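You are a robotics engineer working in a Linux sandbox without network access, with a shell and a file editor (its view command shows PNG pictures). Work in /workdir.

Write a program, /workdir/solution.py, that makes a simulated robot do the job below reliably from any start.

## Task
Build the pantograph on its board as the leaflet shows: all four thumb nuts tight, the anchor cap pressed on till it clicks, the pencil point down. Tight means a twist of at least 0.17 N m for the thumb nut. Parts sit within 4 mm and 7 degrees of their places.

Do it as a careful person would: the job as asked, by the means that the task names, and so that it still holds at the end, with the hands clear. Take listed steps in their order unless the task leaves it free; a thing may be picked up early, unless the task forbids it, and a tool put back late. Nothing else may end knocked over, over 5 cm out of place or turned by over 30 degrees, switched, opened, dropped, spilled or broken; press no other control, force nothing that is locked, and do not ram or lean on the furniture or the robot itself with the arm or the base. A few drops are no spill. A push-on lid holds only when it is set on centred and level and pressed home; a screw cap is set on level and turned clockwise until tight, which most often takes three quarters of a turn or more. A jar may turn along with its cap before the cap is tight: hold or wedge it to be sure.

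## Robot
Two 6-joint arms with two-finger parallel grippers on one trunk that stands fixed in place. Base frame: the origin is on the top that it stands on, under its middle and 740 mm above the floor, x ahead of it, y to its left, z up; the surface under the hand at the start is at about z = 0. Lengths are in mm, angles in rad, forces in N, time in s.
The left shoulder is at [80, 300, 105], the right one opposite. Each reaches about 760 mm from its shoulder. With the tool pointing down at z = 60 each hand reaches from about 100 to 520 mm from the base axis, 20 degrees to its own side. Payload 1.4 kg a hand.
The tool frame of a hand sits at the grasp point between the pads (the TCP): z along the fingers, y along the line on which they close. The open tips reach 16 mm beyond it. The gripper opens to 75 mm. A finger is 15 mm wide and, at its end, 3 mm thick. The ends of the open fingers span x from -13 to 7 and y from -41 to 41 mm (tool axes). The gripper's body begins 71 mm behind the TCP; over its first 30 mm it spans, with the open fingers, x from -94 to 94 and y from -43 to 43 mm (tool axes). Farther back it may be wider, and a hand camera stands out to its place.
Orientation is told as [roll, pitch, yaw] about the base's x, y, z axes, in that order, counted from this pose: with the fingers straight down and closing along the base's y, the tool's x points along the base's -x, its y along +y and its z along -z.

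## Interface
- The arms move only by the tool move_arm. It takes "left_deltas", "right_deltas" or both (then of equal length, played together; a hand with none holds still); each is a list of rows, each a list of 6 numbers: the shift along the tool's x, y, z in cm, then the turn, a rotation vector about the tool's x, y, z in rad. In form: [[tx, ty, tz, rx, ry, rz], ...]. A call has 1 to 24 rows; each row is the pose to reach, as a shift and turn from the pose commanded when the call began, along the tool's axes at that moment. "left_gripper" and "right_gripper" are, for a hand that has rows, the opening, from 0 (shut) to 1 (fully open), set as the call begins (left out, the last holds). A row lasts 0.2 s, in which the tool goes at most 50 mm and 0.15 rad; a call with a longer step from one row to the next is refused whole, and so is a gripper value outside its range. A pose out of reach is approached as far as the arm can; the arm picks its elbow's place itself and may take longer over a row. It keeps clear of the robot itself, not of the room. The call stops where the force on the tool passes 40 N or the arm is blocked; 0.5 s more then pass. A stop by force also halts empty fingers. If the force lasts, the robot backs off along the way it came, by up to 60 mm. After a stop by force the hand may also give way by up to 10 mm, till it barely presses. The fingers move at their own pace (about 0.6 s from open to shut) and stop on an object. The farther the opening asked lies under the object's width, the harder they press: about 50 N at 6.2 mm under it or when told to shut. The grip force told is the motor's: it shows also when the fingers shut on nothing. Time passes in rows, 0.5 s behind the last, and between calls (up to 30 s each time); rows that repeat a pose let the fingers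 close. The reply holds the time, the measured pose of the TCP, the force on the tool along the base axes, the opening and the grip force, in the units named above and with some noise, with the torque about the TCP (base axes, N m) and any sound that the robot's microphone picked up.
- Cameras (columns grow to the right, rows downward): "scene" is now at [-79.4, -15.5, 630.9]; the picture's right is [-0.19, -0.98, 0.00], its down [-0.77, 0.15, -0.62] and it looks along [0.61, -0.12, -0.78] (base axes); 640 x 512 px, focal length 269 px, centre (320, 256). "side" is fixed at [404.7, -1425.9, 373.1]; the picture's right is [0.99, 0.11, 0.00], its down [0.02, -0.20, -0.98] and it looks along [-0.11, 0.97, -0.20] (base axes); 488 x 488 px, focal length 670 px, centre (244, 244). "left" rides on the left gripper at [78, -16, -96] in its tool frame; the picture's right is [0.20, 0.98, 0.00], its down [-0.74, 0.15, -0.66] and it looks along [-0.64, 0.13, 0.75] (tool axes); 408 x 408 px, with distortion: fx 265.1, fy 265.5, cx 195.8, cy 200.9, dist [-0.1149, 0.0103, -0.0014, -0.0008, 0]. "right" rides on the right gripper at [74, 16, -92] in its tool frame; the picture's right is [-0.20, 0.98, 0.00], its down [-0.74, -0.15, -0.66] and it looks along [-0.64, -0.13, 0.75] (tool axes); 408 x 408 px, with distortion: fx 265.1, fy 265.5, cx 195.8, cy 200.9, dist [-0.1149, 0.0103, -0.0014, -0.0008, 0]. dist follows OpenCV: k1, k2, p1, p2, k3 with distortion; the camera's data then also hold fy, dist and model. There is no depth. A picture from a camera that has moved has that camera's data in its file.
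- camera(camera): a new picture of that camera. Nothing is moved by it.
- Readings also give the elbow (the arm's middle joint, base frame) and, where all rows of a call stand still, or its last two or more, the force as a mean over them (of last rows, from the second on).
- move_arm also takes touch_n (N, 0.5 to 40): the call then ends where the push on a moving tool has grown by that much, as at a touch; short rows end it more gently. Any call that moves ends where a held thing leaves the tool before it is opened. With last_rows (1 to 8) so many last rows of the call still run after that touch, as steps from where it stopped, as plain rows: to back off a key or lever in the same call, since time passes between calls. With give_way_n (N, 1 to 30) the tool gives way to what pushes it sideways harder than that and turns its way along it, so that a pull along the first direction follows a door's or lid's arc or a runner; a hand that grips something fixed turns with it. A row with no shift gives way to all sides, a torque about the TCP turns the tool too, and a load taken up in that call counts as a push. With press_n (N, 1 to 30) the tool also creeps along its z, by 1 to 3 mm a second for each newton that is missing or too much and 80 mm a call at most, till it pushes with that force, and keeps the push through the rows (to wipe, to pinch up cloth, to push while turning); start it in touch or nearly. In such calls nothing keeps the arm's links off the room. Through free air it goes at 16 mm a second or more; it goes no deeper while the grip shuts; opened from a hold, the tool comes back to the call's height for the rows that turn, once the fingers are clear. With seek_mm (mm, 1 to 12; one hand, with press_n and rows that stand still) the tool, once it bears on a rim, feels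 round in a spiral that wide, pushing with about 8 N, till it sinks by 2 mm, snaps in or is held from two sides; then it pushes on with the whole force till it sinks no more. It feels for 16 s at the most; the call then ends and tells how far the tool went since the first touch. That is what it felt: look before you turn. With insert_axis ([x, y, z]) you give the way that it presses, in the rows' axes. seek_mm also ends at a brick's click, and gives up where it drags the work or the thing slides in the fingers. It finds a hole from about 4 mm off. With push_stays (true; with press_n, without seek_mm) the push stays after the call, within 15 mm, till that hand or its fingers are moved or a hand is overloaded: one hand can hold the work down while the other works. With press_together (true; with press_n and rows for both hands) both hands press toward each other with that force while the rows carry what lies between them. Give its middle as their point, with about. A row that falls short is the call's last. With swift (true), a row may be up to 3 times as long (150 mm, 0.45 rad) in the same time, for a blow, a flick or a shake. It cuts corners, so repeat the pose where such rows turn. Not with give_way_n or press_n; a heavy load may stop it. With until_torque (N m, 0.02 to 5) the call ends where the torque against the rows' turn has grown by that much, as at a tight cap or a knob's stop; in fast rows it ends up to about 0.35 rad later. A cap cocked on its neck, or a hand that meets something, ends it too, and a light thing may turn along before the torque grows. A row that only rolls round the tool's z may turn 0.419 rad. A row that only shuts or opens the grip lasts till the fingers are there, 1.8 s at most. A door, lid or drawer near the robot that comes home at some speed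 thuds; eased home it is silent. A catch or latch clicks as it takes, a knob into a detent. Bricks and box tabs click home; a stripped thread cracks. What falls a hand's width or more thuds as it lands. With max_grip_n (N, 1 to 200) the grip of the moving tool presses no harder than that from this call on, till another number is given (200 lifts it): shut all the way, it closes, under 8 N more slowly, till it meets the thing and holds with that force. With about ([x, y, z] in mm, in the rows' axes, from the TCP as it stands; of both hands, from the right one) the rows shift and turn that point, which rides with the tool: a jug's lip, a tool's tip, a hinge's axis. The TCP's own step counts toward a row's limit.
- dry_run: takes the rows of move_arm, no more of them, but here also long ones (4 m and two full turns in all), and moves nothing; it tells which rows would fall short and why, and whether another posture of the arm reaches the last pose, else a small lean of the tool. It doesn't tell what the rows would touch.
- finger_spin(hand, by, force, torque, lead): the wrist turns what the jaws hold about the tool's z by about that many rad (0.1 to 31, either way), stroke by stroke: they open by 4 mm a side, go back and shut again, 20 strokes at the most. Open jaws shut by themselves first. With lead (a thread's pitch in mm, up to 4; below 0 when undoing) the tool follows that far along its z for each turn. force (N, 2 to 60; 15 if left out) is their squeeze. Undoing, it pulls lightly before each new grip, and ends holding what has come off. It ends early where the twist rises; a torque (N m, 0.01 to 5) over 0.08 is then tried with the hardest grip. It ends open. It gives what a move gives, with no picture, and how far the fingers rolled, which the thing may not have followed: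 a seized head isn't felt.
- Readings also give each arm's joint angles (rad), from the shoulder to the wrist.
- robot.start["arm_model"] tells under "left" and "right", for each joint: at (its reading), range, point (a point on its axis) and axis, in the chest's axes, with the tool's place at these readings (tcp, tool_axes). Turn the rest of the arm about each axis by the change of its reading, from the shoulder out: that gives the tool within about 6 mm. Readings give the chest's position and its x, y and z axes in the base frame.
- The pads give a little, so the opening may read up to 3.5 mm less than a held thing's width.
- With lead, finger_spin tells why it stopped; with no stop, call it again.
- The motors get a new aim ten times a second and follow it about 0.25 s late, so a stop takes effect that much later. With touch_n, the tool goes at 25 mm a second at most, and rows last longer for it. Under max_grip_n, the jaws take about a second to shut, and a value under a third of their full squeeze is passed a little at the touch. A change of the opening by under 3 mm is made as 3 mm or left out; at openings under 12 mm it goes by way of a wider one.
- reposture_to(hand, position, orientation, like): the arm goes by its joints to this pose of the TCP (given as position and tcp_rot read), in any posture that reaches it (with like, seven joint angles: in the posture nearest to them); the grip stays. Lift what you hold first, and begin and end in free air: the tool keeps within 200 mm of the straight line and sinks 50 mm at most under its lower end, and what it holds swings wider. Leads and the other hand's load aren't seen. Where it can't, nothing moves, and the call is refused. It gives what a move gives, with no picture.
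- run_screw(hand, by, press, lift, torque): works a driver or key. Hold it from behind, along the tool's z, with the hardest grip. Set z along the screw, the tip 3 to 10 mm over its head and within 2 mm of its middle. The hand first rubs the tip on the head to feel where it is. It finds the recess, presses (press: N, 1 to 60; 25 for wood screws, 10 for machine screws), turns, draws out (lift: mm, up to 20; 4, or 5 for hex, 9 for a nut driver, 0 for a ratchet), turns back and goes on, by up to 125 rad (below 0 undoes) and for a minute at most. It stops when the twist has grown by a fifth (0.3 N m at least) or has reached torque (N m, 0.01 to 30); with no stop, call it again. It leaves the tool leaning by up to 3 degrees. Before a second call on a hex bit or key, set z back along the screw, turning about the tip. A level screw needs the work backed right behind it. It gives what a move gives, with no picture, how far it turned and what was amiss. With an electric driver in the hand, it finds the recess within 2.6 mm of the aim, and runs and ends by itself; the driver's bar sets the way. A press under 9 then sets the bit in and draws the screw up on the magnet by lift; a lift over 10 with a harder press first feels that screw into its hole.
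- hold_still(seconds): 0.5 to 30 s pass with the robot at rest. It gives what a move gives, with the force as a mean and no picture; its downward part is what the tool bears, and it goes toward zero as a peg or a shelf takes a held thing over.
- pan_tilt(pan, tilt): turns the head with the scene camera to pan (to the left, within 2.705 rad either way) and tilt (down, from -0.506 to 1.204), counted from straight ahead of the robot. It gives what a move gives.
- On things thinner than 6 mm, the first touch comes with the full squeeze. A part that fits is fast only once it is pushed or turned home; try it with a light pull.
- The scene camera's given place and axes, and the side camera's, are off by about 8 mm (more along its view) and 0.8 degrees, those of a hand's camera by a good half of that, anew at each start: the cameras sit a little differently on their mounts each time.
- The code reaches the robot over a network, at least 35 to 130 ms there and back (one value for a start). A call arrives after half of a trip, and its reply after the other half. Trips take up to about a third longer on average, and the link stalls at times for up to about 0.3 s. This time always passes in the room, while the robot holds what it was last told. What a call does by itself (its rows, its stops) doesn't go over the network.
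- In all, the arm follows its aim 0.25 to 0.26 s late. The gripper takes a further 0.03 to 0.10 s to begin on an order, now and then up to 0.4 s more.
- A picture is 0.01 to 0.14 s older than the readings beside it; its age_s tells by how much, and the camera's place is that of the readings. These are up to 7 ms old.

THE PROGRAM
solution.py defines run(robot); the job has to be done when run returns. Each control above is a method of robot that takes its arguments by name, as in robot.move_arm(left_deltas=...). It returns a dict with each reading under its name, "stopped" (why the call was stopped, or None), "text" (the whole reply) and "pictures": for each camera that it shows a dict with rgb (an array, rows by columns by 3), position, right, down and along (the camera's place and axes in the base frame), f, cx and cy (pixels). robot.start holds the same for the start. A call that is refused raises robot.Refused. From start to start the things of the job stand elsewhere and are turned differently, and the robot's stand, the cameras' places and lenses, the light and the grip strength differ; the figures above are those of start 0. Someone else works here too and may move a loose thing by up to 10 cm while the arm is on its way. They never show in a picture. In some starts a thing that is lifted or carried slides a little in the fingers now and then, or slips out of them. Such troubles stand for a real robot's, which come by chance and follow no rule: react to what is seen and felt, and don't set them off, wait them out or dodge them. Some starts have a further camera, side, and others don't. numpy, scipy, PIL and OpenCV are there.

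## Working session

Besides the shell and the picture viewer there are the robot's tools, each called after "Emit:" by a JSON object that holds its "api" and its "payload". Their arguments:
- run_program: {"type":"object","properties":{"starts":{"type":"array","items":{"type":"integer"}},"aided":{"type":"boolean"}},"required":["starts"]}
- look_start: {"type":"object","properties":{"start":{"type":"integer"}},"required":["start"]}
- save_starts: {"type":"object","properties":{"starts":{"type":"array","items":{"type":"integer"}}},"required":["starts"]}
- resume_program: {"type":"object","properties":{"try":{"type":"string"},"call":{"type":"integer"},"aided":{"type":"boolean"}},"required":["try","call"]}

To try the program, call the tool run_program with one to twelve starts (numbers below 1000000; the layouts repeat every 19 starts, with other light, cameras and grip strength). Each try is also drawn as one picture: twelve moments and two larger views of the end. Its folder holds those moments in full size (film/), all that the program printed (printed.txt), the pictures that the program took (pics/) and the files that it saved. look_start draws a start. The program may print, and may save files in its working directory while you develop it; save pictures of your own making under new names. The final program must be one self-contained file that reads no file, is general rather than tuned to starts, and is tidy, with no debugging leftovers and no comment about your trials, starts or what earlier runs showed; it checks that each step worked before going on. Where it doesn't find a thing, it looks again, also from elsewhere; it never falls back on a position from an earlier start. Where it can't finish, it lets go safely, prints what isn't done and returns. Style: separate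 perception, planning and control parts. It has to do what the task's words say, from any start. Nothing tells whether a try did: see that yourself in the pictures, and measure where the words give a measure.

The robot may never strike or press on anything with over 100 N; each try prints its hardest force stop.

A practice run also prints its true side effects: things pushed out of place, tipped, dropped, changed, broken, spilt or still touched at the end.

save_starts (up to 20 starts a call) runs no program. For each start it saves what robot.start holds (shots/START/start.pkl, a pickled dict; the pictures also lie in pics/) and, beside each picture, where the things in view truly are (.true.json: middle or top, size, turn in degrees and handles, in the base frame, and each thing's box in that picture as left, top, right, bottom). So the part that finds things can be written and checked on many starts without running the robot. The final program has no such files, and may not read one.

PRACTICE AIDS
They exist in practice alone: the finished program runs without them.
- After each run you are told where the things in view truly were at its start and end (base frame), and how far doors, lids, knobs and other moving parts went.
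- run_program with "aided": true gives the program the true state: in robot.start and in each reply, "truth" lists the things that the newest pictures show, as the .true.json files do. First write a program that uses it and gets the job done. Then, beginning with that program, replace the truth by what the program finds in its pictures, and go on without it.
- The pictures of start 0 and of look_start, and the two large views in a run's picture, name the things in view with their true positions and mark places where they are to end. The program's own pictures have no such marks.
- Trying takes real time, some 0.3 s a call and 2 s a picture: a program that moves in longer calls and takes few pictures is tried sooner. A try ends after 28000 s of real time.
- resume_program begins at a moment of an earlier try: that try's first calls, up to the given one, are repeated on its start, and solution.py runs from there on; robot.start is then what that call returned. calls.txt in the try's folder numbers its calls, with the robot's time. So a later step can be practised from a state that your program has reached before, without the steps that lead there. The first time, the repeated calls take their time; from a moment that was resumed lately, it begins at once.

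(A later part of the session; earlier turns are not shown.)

View /workdir/runs/051_start1000/film.png

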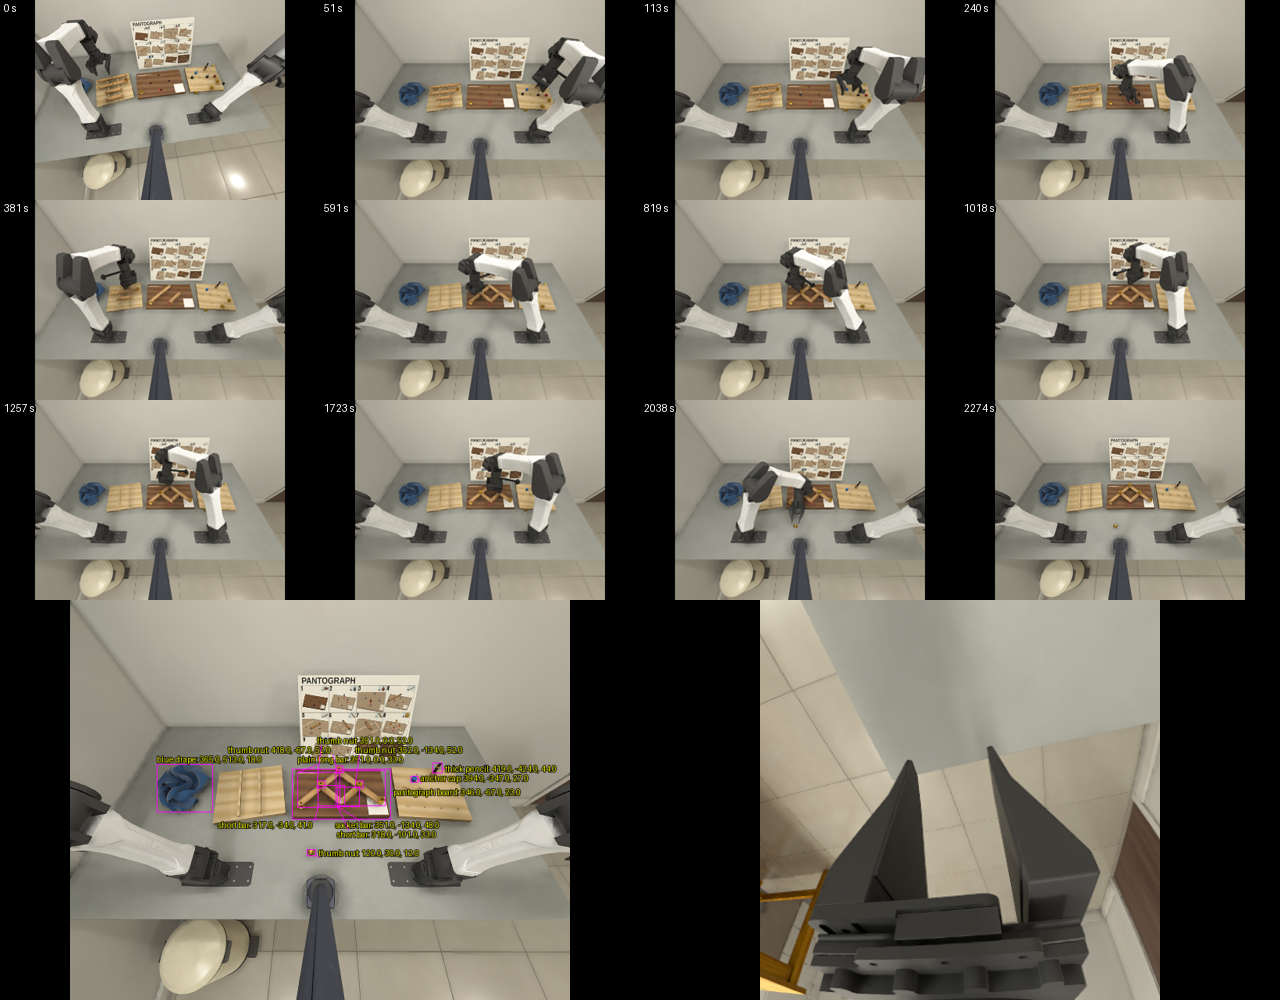

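View /workdir/runs/051_start1003/film.png

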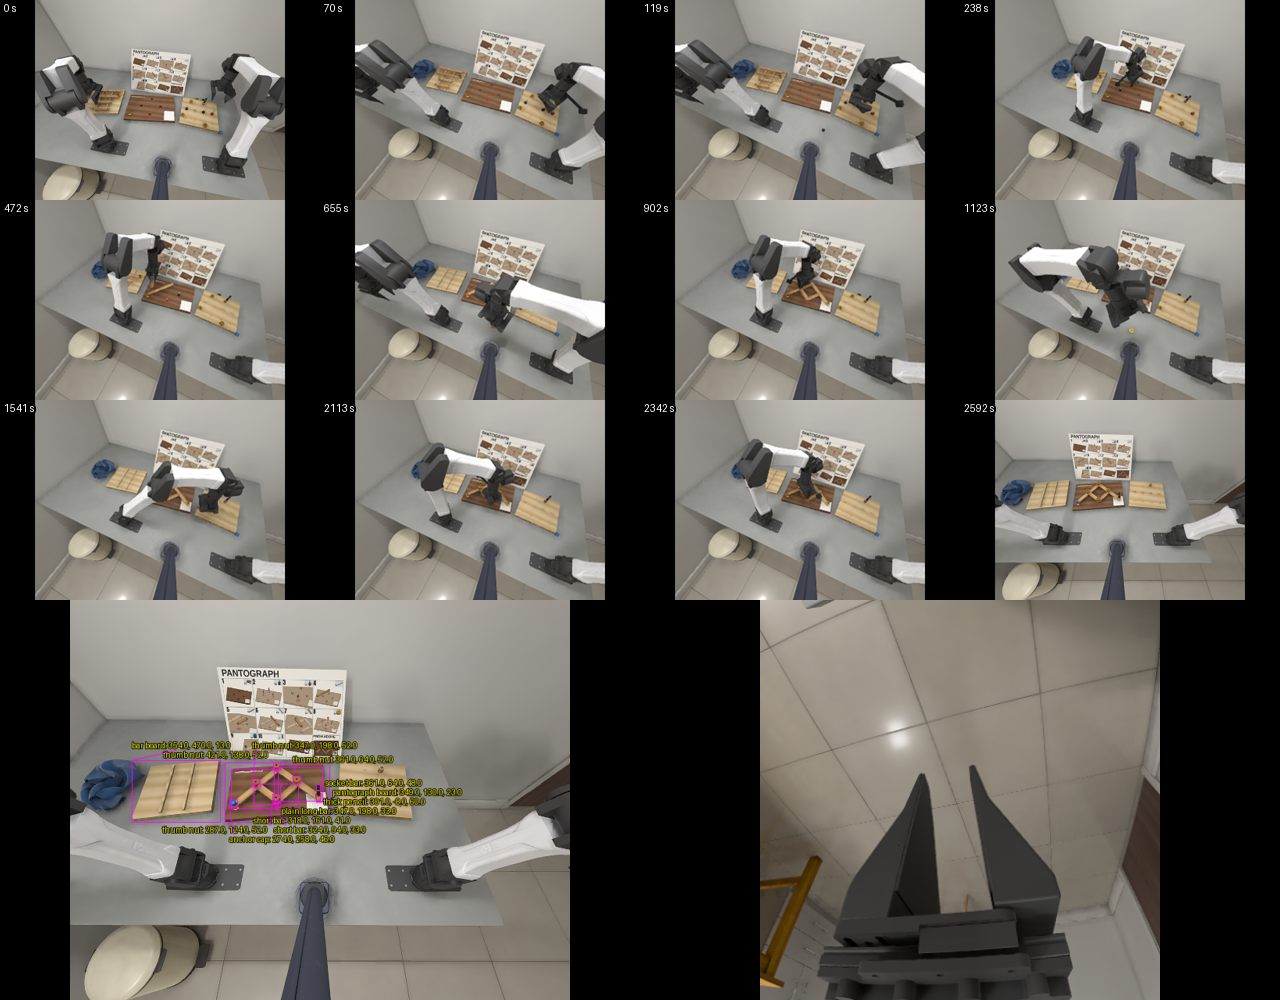

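```bash
cd /workdir && cat src/j_job.py
```

```text
# ======================================================================================================
# The job: the leaflet's steps in their order
# ======================================================================================================

LOWER_LEVEL, UPPER_LEVEL = SEAT, SEAT + BAR_THICKNESS
STUD_TOP = POCKET_FLOOR + PIVOT_HEIGHT
ATTEMPTS = 7
MISHAPS = (Setback, ArithmeticError, LookupError, TypeError, ValueError, cv2.error)


class Seat:
    """Where a part belongs on the board, and the part once it is there. mouth is the height at which it begins to go
    in, and rest how far over its place it may stop while it is held. tolerance tells how well it has to be
    lined up and play how loosely it sits. guide is another seat with a point of its part, which this one follows."""

    def __init__(self, name, label, place, mouth, tolerance, play, rest=0.0, guide=None):
        self.name, self.label, self.place, self.entry = name, label, place, mouth - place[2, 3]
        self.tolerance, self.play, self.rest, self.guide = np.array(tolerance), spread(*play), rest, guide
        self.part, self.transfer, self.pushes, self.offset = None, None, [], np.eye(4)
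        self.confirmed = self.done = False

    def pose(self, bench):
        pose = bench.pose(bench.board) @ self.place
        if self.guide:
            seat, point = self.guide
            pose[:2, 3] = carry(bench.pose(seat.part), point)[:2]
        return pose @ self.offset


def leaflet_steps():
    def bar(name, first, second, level):
        (x, y), (dx, dy) = np.add(SITES[first], SITES[second]) / 2, np.subtract(SITES[second], SITES[first])
        place = shift(x, y, level) @ turn(Z * np.arctan2(dy, dx))
        return Seat(name, f'the {name} from the {first} to the {second} place', place, STUD_TOP,
                    (0.4, 0.4, 1.5, 0.012, 0.012, 0.005), (0.6, 0.6, 0.3, 0.01, 0.005, 0.006))

    pivots = {site: Seat('tracer pivot' if site == 'tracer' else 'black pivot', f'the pivot in the {site} pocket',
                         shift(*SITES[site], POCKET_FLOOR), BOARD_TOP, (0.35, 0.35, 1.5, 0.02, 0.02, 0.015),
                         (0.4, 0.4, 0.2, 0.012, 0.012, 0.03), 2) for site in JOINT_SITES}
    bars = [bar('plain long bar', 'anchor', 'top', LOWER_LEVEL), bar('short bar', 'tracer', 'right', LOWER_LEVEL),
            bar('socket bar', 'top', 'pencil', UPPER_LEVEL), bar('short bar', 'left', 'tracer', UPPER_LEVEL)]
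    exact = (0.35, 0.35, 1.5, 0.015, 0.015, 0.2)
    nuts = [Seat('thumb nut', f'the thumb nut on the {site} pivot', shift(*SITES[site], UPPER_LEVEL + BAR_THICKNESS),
                 STUD_TOP, exact, (0.6, 0.6, 1, 0.02, 0.02, 0), 6, (pivots[site], Z * PIVOT_HEIGHT))
            for site in JOINT_SITES]
    cap = Seat('anchor cap', 'the anchor cap', shift(*SITES['anchor'], UPPER_LEVEL), ANCHOR_TOP, exact,
               (0.4, 0.4, 0.5, 0.02, 0.02, 0), 4)
    pencil = Seat('pencil', 'the pencil in its socket', shift(*SITES['pencil'], BOARD_TOP), UPPER_LEVEL + SOCKET_TOP,
                  (0.6, 0.6, 1.5, 0.015, 0.015, 0.2), (2, 2, 1.5, 0.05, 0.05, 0), 2, (bars[2], X * BAR_PITCH))
    return [*pivots.values(), *bars, *nuts, cap, pencil]


def prepare(bench, attempt):
    """Finds the things, and lets each hand learn its arm's errors over the board nearest to it."""
    for hand in bench.hands:
        if not hand.parked:
            hand.glide(shift(0, 0, max(150 - hand.tool[2, 3], 0)) @ hand.tool, STEADY)
    overview(bench)
    for hand in bench.hands:
        board = bench.board_near(arm_base(hand.name) + 250 * X)
        for _ in view_twice(bench, place_of(board.pose) + Z * PINE_TOP, 115 + 10 * attempt, [hand]):
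            bench.look(hand)
        bench.find_parts()


def fetch(bench, seat, attempt):
    """Takes a part for the seat. It is pushed clear first where it cannot be taken as it lies, and set down on the way
    where it has to change hands or be turned over. One that is found in the seat stays there."""
    parts = sorted((part for part in bench.loose() if part.name == seat.name), key=functools.partial(hardship, bench))
    part = parts[attempt // 2 % len(parts)]
    for round_ in range(9):
        locate(bench, part)
        if sits_in(bench, part, seat) and (part.name != 'anchor cap' or caught(bench, part)):
            return build_in(bench, part, seat)
        transfer = plan_transfer(bench, part, seat, min(attempt, 4))
        if transfer is None:
            pinch = plan_pinch(bench, part, 1 + attempt) if round_ % 3 < 2 else None
            if pinch:
                lift_clear(bench, part, *pinch)
            else:
                push_clear(bench, part, seat.pushes, 1 + attempt)
            continue
        seat.transfer = transfer
        take(bench, part, transfer, attempt < 4)
        if transfer.final:
            return
        set_down(bench, transfer.hand, transfer.target)
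        checkpoint(bench)  # DEV
    raise Setback(f'the {part.name} could not be brought to its place')


def fit_in(bench, seat, attempt):
    """Puts a part in its seat. A nut is given its first turn and the cap is pressed home before they are let go."""
    if seat.transfer and seat.transfer.hand.held and not seat.transfer.final:
        set_down(bench, seat.transfer.hand, seat.transfer.target)
    if not any(hand.held for hand in bench.hands):
        fetch(bench, seat, attempt)
    if seat.part:
        return
    hand, part = seat.transfer.hand, seat.transfer.hand.held
    insert(bench, hand, seat, seat.transfer.target)
    if seat.name == 'thumb nut':
        with contextlib.suppress(Setback):
            twist(hand, bench.middle(part), sweep_of(bench, hand), 0.14, SNUG_TORQUE)
    if seat.name == 'anchor cap' and not hand.press(place_of(part.pose), np.arange(6, 47, 5)):
        raise Setback('the anchor cap has not clicked')
    leave_seated(bench, hand, seat)
    checkpoint(bench)  # DEV


def carry_out(bench, seat, attempt):
    if seat.part is None:
        fit_in(bench, seat, attempt)
    if not seat.confirmed:
        confirm(bench, seat)
    if seat.name == 'thumb nut':
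        tighten(bench, seat)
    seat.done = True
    tell('DONE', seat.label[4:], attempt)  # DEV


def free_hand(bench, hand, anyhow):
    """Gets a hand clear after a setback. What it holds is set down if it will stay as it is set, or anyhow."""
    part = hand.held
    if part and not holds(hand, part.kind):
        hand.held = None
        bench.forget(part)
    if hand.held and caught(bench, part):
        if anyhow:
            let_go(bench, hand)
    elif hand.held:
        hand.glide(shift(0, 0, 30) @ hand.tool)
        stop = plan_stop(bench, hand, anyhow)
        if stop is not None:
            set_down(bench, hand, stop)
    elif not hand.parked:
        hand.relax(hand.width + PLAY_TO_GRIP if hand.squeeze > 5 else None, rows=2)
        hand.back_off()


def persist(bench, step):
    """Tries a step again and again, with the hands freed in between; the step is told how many attempts have failed."""
    for attempt in range(ATTEMPTS):
        try:
            if bench.astray:
                overview(bench)
            return step(attempt)
        except MISHAPS as mishap:
            log_mishap(mishap)  # DEV
            if attempt == ATTEMPTS - 1:
                raise
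            print(f'Trying again: {mishap}.')
            for hand in bench.hands:
                with contextlib.suppress(*MISHAPS):
                    free_hand(bench, hand, False)


def work(bench, steps):
    for seat in steps:
        if not seat.done:
            persist(bench, functools.partial(carry_out, bench, seat))
            checkpoint(bench)  # DEV


def withdraw(bench):
    """Lets go of whatever is held, and takes both hands away from the work."""
    for hand in bench.hands:
        for _ in range(3):
            with contextlib.suppress(*MISHAPS):
                if hand.held or hand.squeeze > 5:
                    free_hand(bench, hand, True)
                if not hand.held:
                    park(hand)


def review(bench, steps):
    """Takes a last look from the head; a step whose part is missing from its place is not done after all."""
    with contextlib.suppress(*MISHAPS):
        bench.survey()
        for seat in steps:
            say('review', seat.label, seat.done and likeness(bench.view, Colours(bench.view).unexplained(seat.part), seat.part, bench.view.pose_of(seat.part)))  # DEV
            seat.done = seat.done and (seat.part.kind.is_pivot or bench.shows(seat.part, 0.0))


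def run(robot):
    robot = Counting(robot)  # DEV
    bench, steps = Bench(robot), leaflet_steps()
    bench.steps = steps  # DEV
    try:
        persist(bench, functools.partial(prepare, bench))
        checkpoint(bench)  # DEV
        work(bench, steps)
    except MISHAPS as mishap:
        print(f'Stopped: {mishap}.')
    withdraw(bench)
    review(bench, steps)
    checkpoint(bench)  # DEV
    for seat in steps:
        if not seat.done:
            print(f'Not done: {seat.label}.')
```

```bash
cd /workdir && cat src/i_skills.py
```

```text
# ======================================================================================================
# Control: getting about, and finding a part with the hands' cameras
# ======================================================================================================

PARKED = np.array([1.65, 0.25, -0.1, -0.15, 0, 0])
OVER_ALL = 130.0
SEARCH_PLACES = [np.array([x, y, 10.0]) for y in (0, -170, 170, -340, 340, -510, 510) for x in (200, 370)]


def travel(hand, goal, width=None, lowest=0.0):
    """Takes the hand to a pose in free air."""
    up, across, down = route(hand, goal, hand.width if width is None else width, lowest)
    hand.parked = False
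    if np.abs(up[-1] - hand.joints).max() > 0.02:
        hand.follow(hand.pace(up, STEADY * 1.5))
    legs = [hand.pace(across, FAST)]
    if np.abs(down[-1] - down[0]).max() > 0.02:
        legs.append(hand.pace(down, STEADY * 1.5, down[0]))
    hand.follow(np.vstack(legs), width)


def park(hand):
    """Raises the hand and swings it out to its own side."""
    if not hand.parked:
        travel(hand, forward(hand.name, PARKED * [SIDE[hand.name], 1, 1, 1, 1, 1])[0], lowest=OVER_ALL)
        hand.parked = True


def go(hand, goal, width=None):
    """Travels, with the other hand out of the way."""
    park(hand.other)
    travel(hand, goal, width)


def overview(bench):
    """Surveys the table with both arms out of the picture, and from other sides if anything is missing."""
    for hand in bench.hands:
        park(hand)
    bench.astray = False
    for pan in (0.0, -0.4, 0.4):
        bench.survey(pan)
        if all(body.known for body in bench.boards + bench.parts):
            return
    if not all(board.known for board in bench.boards):
        raise Setback('the boards are not found')


def view_twice(bench, place, distance, hands=None):
    """Takes a hand to two viewpoints of a place, and yields it at each."""
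    hand, poses = viewpoints(bench, place, distance, hands or bench.hands)
    for pose in poses:
        go(hand, pose, OPEN_WIDTH)
        yield hand


def inspect(bench, part, place, leads=2):
    """Looks at a place from two sides and finds out how the part lies there; False if it is not there. If it is sighted
    farther off, or only from the second side, that lead is followed."""
    bench.forget(part)
    guesses = None
    for second, hand in enumerate(view_twice(bench, place, 95 if part.kind.is_bar else 70)):
        bench.look(hand)
        if guesses is None:
            sighting = bench.sight(part, place)
            if sighting is None:
                continue
            if second or apart(place_of(sighting), place) > (45 if leads else 70):
                return leads > 0 and inspect(bench, part, place_of(sighting), leads - 1)
            guesses = bench.guesses(part, sighting)
        guesses = bench.weed(guesses, 12)
        log_guesses(bench, guesses)  # DEV
    for side in (0, 1):
        if guesses and guesses[0].score > 0.55 and not guesses[0].ends[side::2].all():
            end = carry(bench.pose(guesses[0].near) @ guesses[0].pose, end_patches(part)[4 + side, 0])
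            for hand in view_twice(bench, end, 95):
                bench.look(hand)
                guesses = bench.weed(guesses, 12)
                log_guesses(bench, guesses)  # DEV
                if not guesses or guesses[0].ends[side::2].all():
                    break
    if not guesses or guesses[0].score < 0.55:
        bench.forget(part)
        return False
    bench.adopt(guesses[0])
    say('ADOPTED', part.name, truth_of(bench, part))  # DEV
    bench.find_parts(part)
    return True


def locate(bench, part):
    """Makes sure of how the part lies. Where it is not, looks for it from the head, and then all over the table."""
    last = bench.middle(part) if part.known else bench.home(part)
    if part.known and inspect(bench, part, last):
        return
    overview(bench)
    places = sorted(SEARCH_PLACES, key=lambda place: min(apart(place, last) + 50, apart(place, bench.home(part))))
    for place in ([bench.middle(part)] if part.known else []) + places:
        try:
            if inspect(bench, part, place):
                return
        except Setback:
            bench.forget(part)
    raise Setback(f'the {part.name} is not found')


# ======================================================================================================
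# Control: taking parts and setting them down
# ======================================================================================================

LOOSE = np.array([1.0, 1.0, 1.2, 0.02, 0.02, 0.03])
ROUGH = np.array([2.5, 2.5, 3.0, 0.04, 0.04, 0.06])


def close_on(hand, kind):
    hand.shut()
    say('gripped', hand.width, hand.squeeze)  # DEV
    if not holds(hand, kind):
        hand.set_width(kind.width + PLAY_TO_GRIP)
        raise Setback('the grip has missed')


def holds(hand, kind):
    return max(kind.width - 4.5, 1.5) < hand.width < kind.width + 2


def reach_for(bench, hand, part, grip, width, wary):
    """Brings the open jaws round a part. Unless wary, the hand goes on even if its camera cannot make the part out."""
    go(hand, bench.pose(part) @ grip @ shift(0, 0, -50), width)
    bench.look(hand)
    expected, aside = bench.middle(part), leeway(bench, part, bench.pose(part) @ grip, width)
    fit = bench.measure(part, sliding(bench.pose(part), 4, 0.05))
    for back, speed, tolerance in ((22, STEADY, ROUGH), (0, SLOW, LOOSE)):
        say('drift %.1f' % apart(bench.middle(part), expected))  # DEV
        if apart(bench.middle(part), expected) > 8 or (wary and not fit.good and not bench.shows(part)):
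            raise Setback(f'the {part.name} is no longer where it was')
        hand.glide(aside @ bench.pose(part) @ grip @ shift(0, 0, -back), speed)
        fit = bench.look(hand, part, sliding(bench.pose(part), 2, 0.03))
        hand.trim((aside if back else np.eye(4)) @ bench.pose(part) @ grip @ shift(0, 0, -back), Z * 10, tolerance)
    bench.look(hand, part)
    say('before grip', truth_of(bench, part), 'aside', place_of(aside), 'left', place_of(inverse(hand.tool) @ bench.pose(part) @ grip))  # DEV
    if place_of(inverse(hand.tool) @ bench.pose(part) @ grip)[2] > 4.5:
        raise Setback(f'the fingers do not get down round the {part.name}')


def take(bench, part, transfer, wary):
    """Grips a part and lifts it."""
    hand = transfer.hand
    bench.world.restate(part, inverse(bench.pose(part)) @ transfer.source)
    reach_for(bench, hand, part, transfer.grip, part.kind.width + PLAY_TO_GRIP, wary)
    close_on(hand, part.kind)
    hand.clicked = hand.other.clicked = False
    bench.gripped(hand, part, transfer.grip)
    hand.glide(shift(0, 0, lift_for(part)) @ hand.tool, SLOW)
    check_grip(bench, hand)


def check_grip(bench, hand):
    """Measures how the part sits in the jaws, where it may have slid down or swung."""
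    part = hand.held
    if not holds(hand, part.kind):
        raise Setback(f'the {part.name} has slipped out')
    axes, slide = adjoint(inverse(part.pose) @ shift(0, 0, 10)), np.r_[hand.tool[2, :3] * [4, 0, 4], 0, 0, 0]
    bench.world.doubt(part, axes @ spread(0.4, 0.1, 0.4, 0.003, 0.01, 0.003) @ axes.T)
    bench.world.doubt(part, spread(0, 0, 0, 0, 0, 0.05 * part.kind.is_pivot))
    before = part.pose  # DEV
    bench.look(hand, part, axes @ (spread(0.8, 0.2, 0.8, 0.01, 0.12, 0.01) + np.outer(slide, slide)) @ axes.T)
    say('grip check', twist_of(inverse(before) @ part.pose) * [1, 1, 1, 1e3, 1e3, 1e3], truth_of(bench, part))  # DEV


def let_go(bench, hand):
    part = hand.held
    hand.relax()
    hand.set_width(part.kind.width + PLAY_TO_GRIP)
    bench.world.hand_over(part, None)
    hand.held = None
    hand.back_off()


def set_down(bench, hand, target):
    """Lays the held part on the table."""
    part = hand.held
    travel(hand, shift(0, 0, 25) @ target @ inverse(part.pose))
    check_grip(bench, hand)
    goal = shift(0, 0, 4) @ target @ inverse(part.pose)
    hand.glide(goal)
    hand.trim(goal, Z * 10, ROUGH)
    hand.sink(carry(bench.pose(part), part.kind.skin)[:, 2].min() + 1, place_of(part.pose))
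    say('set down', truth_of(bench, part))  # DEV
    let_go(bench, hand)


def lift_clear(bench, part, hand, width, tool, move):
    """Pinches a part anyhow, and takes it to a free place if it stays in the jaws."""
    pose = bench.pose(part)
    reach_for(bench, hand, part, inverse(pose) @ tool, width, False)
    hand.shut()
    say('pinched', hand.width, hand.squeeze)  # DEV
    goal = move @ hand.tool
    hand.glide(shift(0, 0, 25) @ hand.tool)
    if hand.width > 3:
        bench.forget(part)
        travel(hand, shift(0, 0, 25) @ goal, lowest=60)
        hand.glide(shift(0, 0, 5) @ goal)
        hand.trim(shift(0, 0, 5) @ goal, Z * 10, ROUGH)
        hand.sink(hand.tool[2, 3] - goal[2, 3], Z * 10)
        bench.lay(part, move @ pose, sliding(pose, 5, 0.3))
    hand.relax(width + 6, rows=3)
    hand.back_off()


def push_clear(bench, part, tried, noise):
    """Shoves a part to a freer place, and notes that among the places tried."""
    hand, width, start, way = plan_push(bench, part, tried, noise)
    tried.append(bench.middle(part) + way)
    pose, near = bench.pose(part), bench.board_near(bench.middle(part))
    legs = np.linspace(0, 1, int(np.linalg.norm(way) / 35) + 2)
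    tools = [start @ shift(0, 0, -26)] + [shift(*step) @ start for step in np.outer(legs, way)]
    goals = [inverse(bench.pose(near)) @ tool for tool in tools]
    go(hand, start @ shift(0, 0, -50), width)
    bench.forget(part)
    for goal in goals:
        bench.look(hand)
        hand.glide(bench.pose(near) @ goal)
        hand.trim(bench.pose(near) @ goal, Z * 10, ROUGH * 0.7, tries=3)
    hand.glide(shift(*(Z * 35 - 8 * unit(way))) @ hand.tool, STEADY)
    bench.lay(part, shift(*way) @ pose, sliding(pose, 10, 0.3))


# ======================================================================================================
# Control: fitting parts in
# ======================================================================================================

HOVER = 9.5
# Where a part does not go in, it is tried a little to each side (mm); a pivot is turned as well (degrees), and rocked
# in its pocket's mouth.
OFFSETS = (0, 0, 0), (0, 0, 0), (0.8, 0, 22), (-0.8, 0, -22), (0, 0.8, 0), (0, -0.8, 0)
ROCKINGS = 0, 10 * DEG, -24 * DEG


def facing(part, pose, target):
    """The target, turned about its axis to the one of the part's equal poses that is nearest to this pose."""
    relative = inverse(target) @ pose
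    yaw = np.arctan2(relative[1, 0] - relative[0, 1], relative[0, 0] + relative[1, 1])
    return target @ turn(Z * (yaw - wrap(yaw, 2 * np.pi / part.kind.turns) if part.kind.turns else yaw))


def offset_from(bench, part, seat):
    """The twist from the seat to the part."""
    return twist_of(inverse(facing(part, bench.pose(part), seat.pose(bench))) @ bench.pose(part))


def tool_for(bench, part, seat, height):
    """The tool's pose with which the held part is at a height over its seat."""
    return shift(0, 0, height) @ facing(part, bench.pose(part), seat.pose(bench)) @ inverse(part.pose)


def offset_seen(bench, hand, seat):
    """The held part's offset after a look. Only a bar is long enough to be measured well so near to its seat."""
    bench.look(hand, hand.held if hand.held.kind.is_bar else None)
    say('offset', offset_from(bench, hand.held, seat) * [1, 1, 1, 1e3, 1e3, 1e3], truth_of(bench, hand.held))  # DEV
    return offset_from(bench, hand.held, seat)


def caught(bench, part):
    """Whether the part is a nut that has come down on a stud, or the cap after its click. If it were lifted, it would
    take the work along."""
    if part.name == 'anchor cap':
        return any(hand.clicked for hand in bench.hands)
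    tips = [carry(bench.pose(pivot), Z * PIVOT_HEIGHT) for pivot in bench.seated if pivot.kind.is_pivot]
    place = place_of(bench.pose(part))
    return part.name == 'thumb nut' and any(apart(place, tip) < 3.5 and place[2] < tip[2] for tip in tips)


def sits_in(bench, part, seat):
    offset = offset_from(bench, part, seat)
    return np.linalg.norm(offset[:2]) < 3 and offset[2] < seat.rest + 2.5 and np.linalg.norm(offset[3:]) < 0.25


def line_up(bench, hand, seat):
    """Jogs the held part till a sink of a few millimetres will take it into its seat's mouth; gives that gap."""
    part = hand.held
    for attempt in range(12):
        height = offset_seen(bench, hand, seat)[2]
        if height < seat.entry + 0.5 and not caught(bench, part):
            hand.glide(shift(0, 0, seat.entry + HOVER - height) @ hand.tool)
        for jog in range(3):
            if caught(bench, part):
                return 0.0
            goal, point = tool_for(bench, part, seat, seat.entry), place_of(part.pose)
            gap = offset_from(bench, part, seat)[2] - seat.entry
            error, rates = hand.error_at(goal, point, hand.sunk(gap, point))
            error[2] = np.clip(gap, HOVER - 5, HOVER + 2.5) - gap
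            say('line up', error * [1, 1, 1, 1e3, 1e3, 1e3])  # DEV
            if not hand.correct(error, rates, seat.tolerance * (1 + 0.05 * attempt)):
                if not jog:
                    return gap
                break
            if np.all(np.abs(error) < 3 * seat.tolerance):
                break
    raise Setback(f'the {part.name} could not be lined up')


def lower_in(bench, hand, seat, gap):
    """Lowers the lined-up part as far as it goes without force; tells whether that is as far as it should."""
    part, point = hand.held, place_of(hand.held.pose)
    if seat.entry > 12:
        hand.sink(gap + 5, point)
        offset_seen(bench, hand, seat)
        for height in np.linspace(seat.entry - 5, 2, int(seat.entry / 12) + 1)[1:]:
            hand.glide(tool_for(bench, part, seat, height), 12)
            if offset_seen(bench, hand, seat)[2] > height + 5:
                return False
    for push, rocking in [(1.5, None), (3.5, None)] + [(3.5, angle) for angle in ROCKINGS if part.kind.is_pivot]:
        hand.sink(offset_from(bench, part, seat)[2] - max(seat.rest - 2, 0), point, push)
        if rocking is not None:
            hand.rock(point, rocking)
        say('sunk', push, rocking)  # DEV
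        offset = offset_seen(bench, hand, seat)
        if offset[2] > seat.rest + 1 and np.linalg.norm(offset[:2]) > 1.8:
            hand.trim(tool_for(bench, part, seat, offset[2]), point, 2 * seat.tolerance, tries=3)
        elif offset[2] < seat.rest + 2.5:
            break
    return sits_in(bench, part, seat) or caught(bench, part)


def insert(bench, hand, seat, target):
    """Brings the held part into its seat, still held."""
    part = hand.held
    height = max(seat.entry + 22, 42 * part.kind.is_pivot)
    if caught(bench, part):
        return
    travel(hand, shift(0, 0, height) @ target @ inverse(part.pose))
    try:
        for x, y, yaw in OFFSETS:
            seat.offset = shift(x, y) @ turn(Z * yaw * DEG * part.kind.is_pivot)
            check_grip(bench, hand)
            hand.glide(tool_for(bench, part, seat, seat.entry + HOVER))
            if lower_in(bench, hand, seat, line_up(bench, hand, seat)):
                return
            tell('NOT IN', part.name)  # DEV
            bench.unsettle(bench.board, 1, 0.005)
            hand.glide(shift(0, 0, height - offset_from(bench, part, seat)[2]) @ hand.tool)
    finally:
        seat.offset = np.eye(4)
    raise Setback(f'the {part.name} does not go in')


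def build_in(bench, part, seat):
    """From now on the part counts as one with the board. A nut is still up on its thread."""
    pose = shift(0, 0, seat.rest * (part.name == 'thumb nut')) @ facing(part, bench.pose(part), seat.pose(bench))
    bench.world.put(part, bench.board, inverse(bench.pose(bench.board)) @ pose, seat.play)
    bench.seated.append(part)
    seat.part, seat.confirmed = part, True


def leave_seated(bench, hand, seat):
    """Lets go of the part, and looks whether it sits where it belongs."""
    part = hand.held
    let_go(bench, hand)
    build_in(bench, part, seat)
    seat.confirmed = False
    bench.unsettle(bench.board, 1, 0.005)
    seat.confirmed = bench.look(hand, part).good
    say('SEATED', part.name, offset_from(bench, part, seat) * [1, 1, 1, 1e3, 1e3, 1e3], truth_of(bench, part))  # DEV


def confirm(bench, seat):
    """Looks at a seat from other sides; a part that is not seen in it counts as loose again."""
    part = seat.part
    if not any(bench.look(hand, part).good for hand in view_twice(bench, bench.middle(part), 70)):
        bench.seated.remove(part)
        seat.part = None
        raise Setback(f'the {part.name} is not in its place')
    seat.confirmed = True


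# ======================================================================================================
# Control: screwing the nuts down
# ======================================================================================================

# In N m. The first two count beyond the joints' friction; the proofs, one for each try, are readings with it.
SNUG_TORQUE, TIGHT_TORQUE = 0.1, 0.22
PROOF_TORQUES = (0.34, 0.33, 0.31)
REGRIP = np.array([0.6, 0.6, 1.0, 0.015, 0.015, 0.1])
TURNING_WIDTH = 2 * NUT_RADIUS + 18


def twist(hand, centre, angle, step, torque):
    """Turns what the hand grips clockwise round an upright axis; True if that has ended at the torque."""
    path = hand.screw(centre, angle, step)
    if len(path) < 2:
        raise Setback('the hand cannot turn the nut')
    aims = hand.leading(path + np.eye(6)[1] * 0.006)
    before = hand.tool  # DEV
    stopped = hand.send(aims + aims[-1:], until_torque=torque)
    say('twist %.0f of %.0f' % (-twist_of(hand.tool @ inverse(before))[5] / DEG % 360, angle / DEG), step, stopped, 'T', hand.reply[hand.name + '_torque'], 'F', hand.reply[hand.name + '_contact_force'], hand.width)  # DEV
    return stopped


def withstands(hand, centre, torque):
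    """Leans on a tightened nut degree by degree; True once it holds the torque, False if the fingers slip first."""
    path, readings = hand.screw(centre, 20 * DEG, 1 * DEG), []
    for aim in hand.leading(path)[2:-1] if len(path) > 4 else []:
        hand.send([aim] * 3)
        readings.append(hand.reply[hand.name + '_torque'][2])
        say('proof', hand.reply[hand.name + '_torque'], 'lag %.0f turned %.1f' % ((hand.aim - hand.joints)[5] * 1e3, (path[0] - hand.joints)[5] / DEG))  # DEV
        if readings[-1] > torque or readings[-1] < max(readings) - 0.09:
            break
    return max(readings, default=0) > torque


def swing_back(hand, centre, start):
    """Takes the open hand back round the nut to the start of a stroke, raised so that it keeps off the bars."""
    angle, raised = twist_of(start @ inverse(hand.tool) @ turn(-Z * 1.5))[5] + 1.5, shift(0, 0, 7) @ start
    arc = [hand.nearest(about(centre, turn(Z * (turned - angle))) @ raised) for turned in np.r_[0, eased(angle, 0.3)]]
    up, down = hand.pace(arc[:1], STEADY)[:-1], hand.pace([arc[-1], hand.nearest(start)], SLOW, arc[-2])
    hand.follow(np.vstack([up, arc[1:-1], down]))


def tighten(bench, seat):
    """Screws a nut down stroke by stroke. Once it is snug, a slow stroke brings it to the torque."""
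    nut, stops = seat.part, 0
    hand, start, angle = plan_stroke(bench, nut, shift(*place_of(bench.pose(nut))))
    grip = shift(*-place_of(bench.pose(nut))) @ start

    def stance(back=0):
        return shift(*place_of(bench.pose(nut))) @ grip @ shift(0, 0, -back)

    say('STROKE', hand.name, angle / DEG, hand.model.joints_to_read(start))  # DEV
    go(hand, stance(22), TURNING_WIDTH)
    bench.look(hand, nut)
    hand.trim(stance(22), Z * 10, ROUGH)
    hand.glide(stance())
    for _ in range(int(9 * 2 * np.pi / angle) + 4):
        seen = bench.look(hand, nut).good
        hand.trim(stance(), Z * 10, REGRIP)
        close_on(hand, nut.kind)
        stopped = twist(hand, bench.middle(nut), angle, *((0.035, TIGHT_TORQUE) if stops else (0.14, SNUG_TORQUE)))
        tight = stops and stopped and withstands(hand, bench.middle(nut), min(PROOF_TORQUES[:stops]))
        stops = stops + 1 if stopped else 0
        hand.relax(TURNING_WIDTH, rows=2)
        bench.world.doubt(nut, spread(0.4, 0.4, 0.7, 0.005, 0.005, 0))
        bench.unsettle(bench.board, 0.7, 0.005)
        seen |= bench.look(hand, nut).good
        say('nut', offset_from(bench, nut, seat) * [1, 1, 1, 1e3, 1e3, 1e3], truth_of(bench, nut))  # DEV
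        if tight or not seen:
            hand.back_off()
            if not tight:
                confirm(bench, seat)
            break
        swing_back(hand, bench.middle(nut), stance())
    if not tight or offset_from(bench, nut, seat)[2] > 3:
        raise Setback('a thumb nut is not tight')
```

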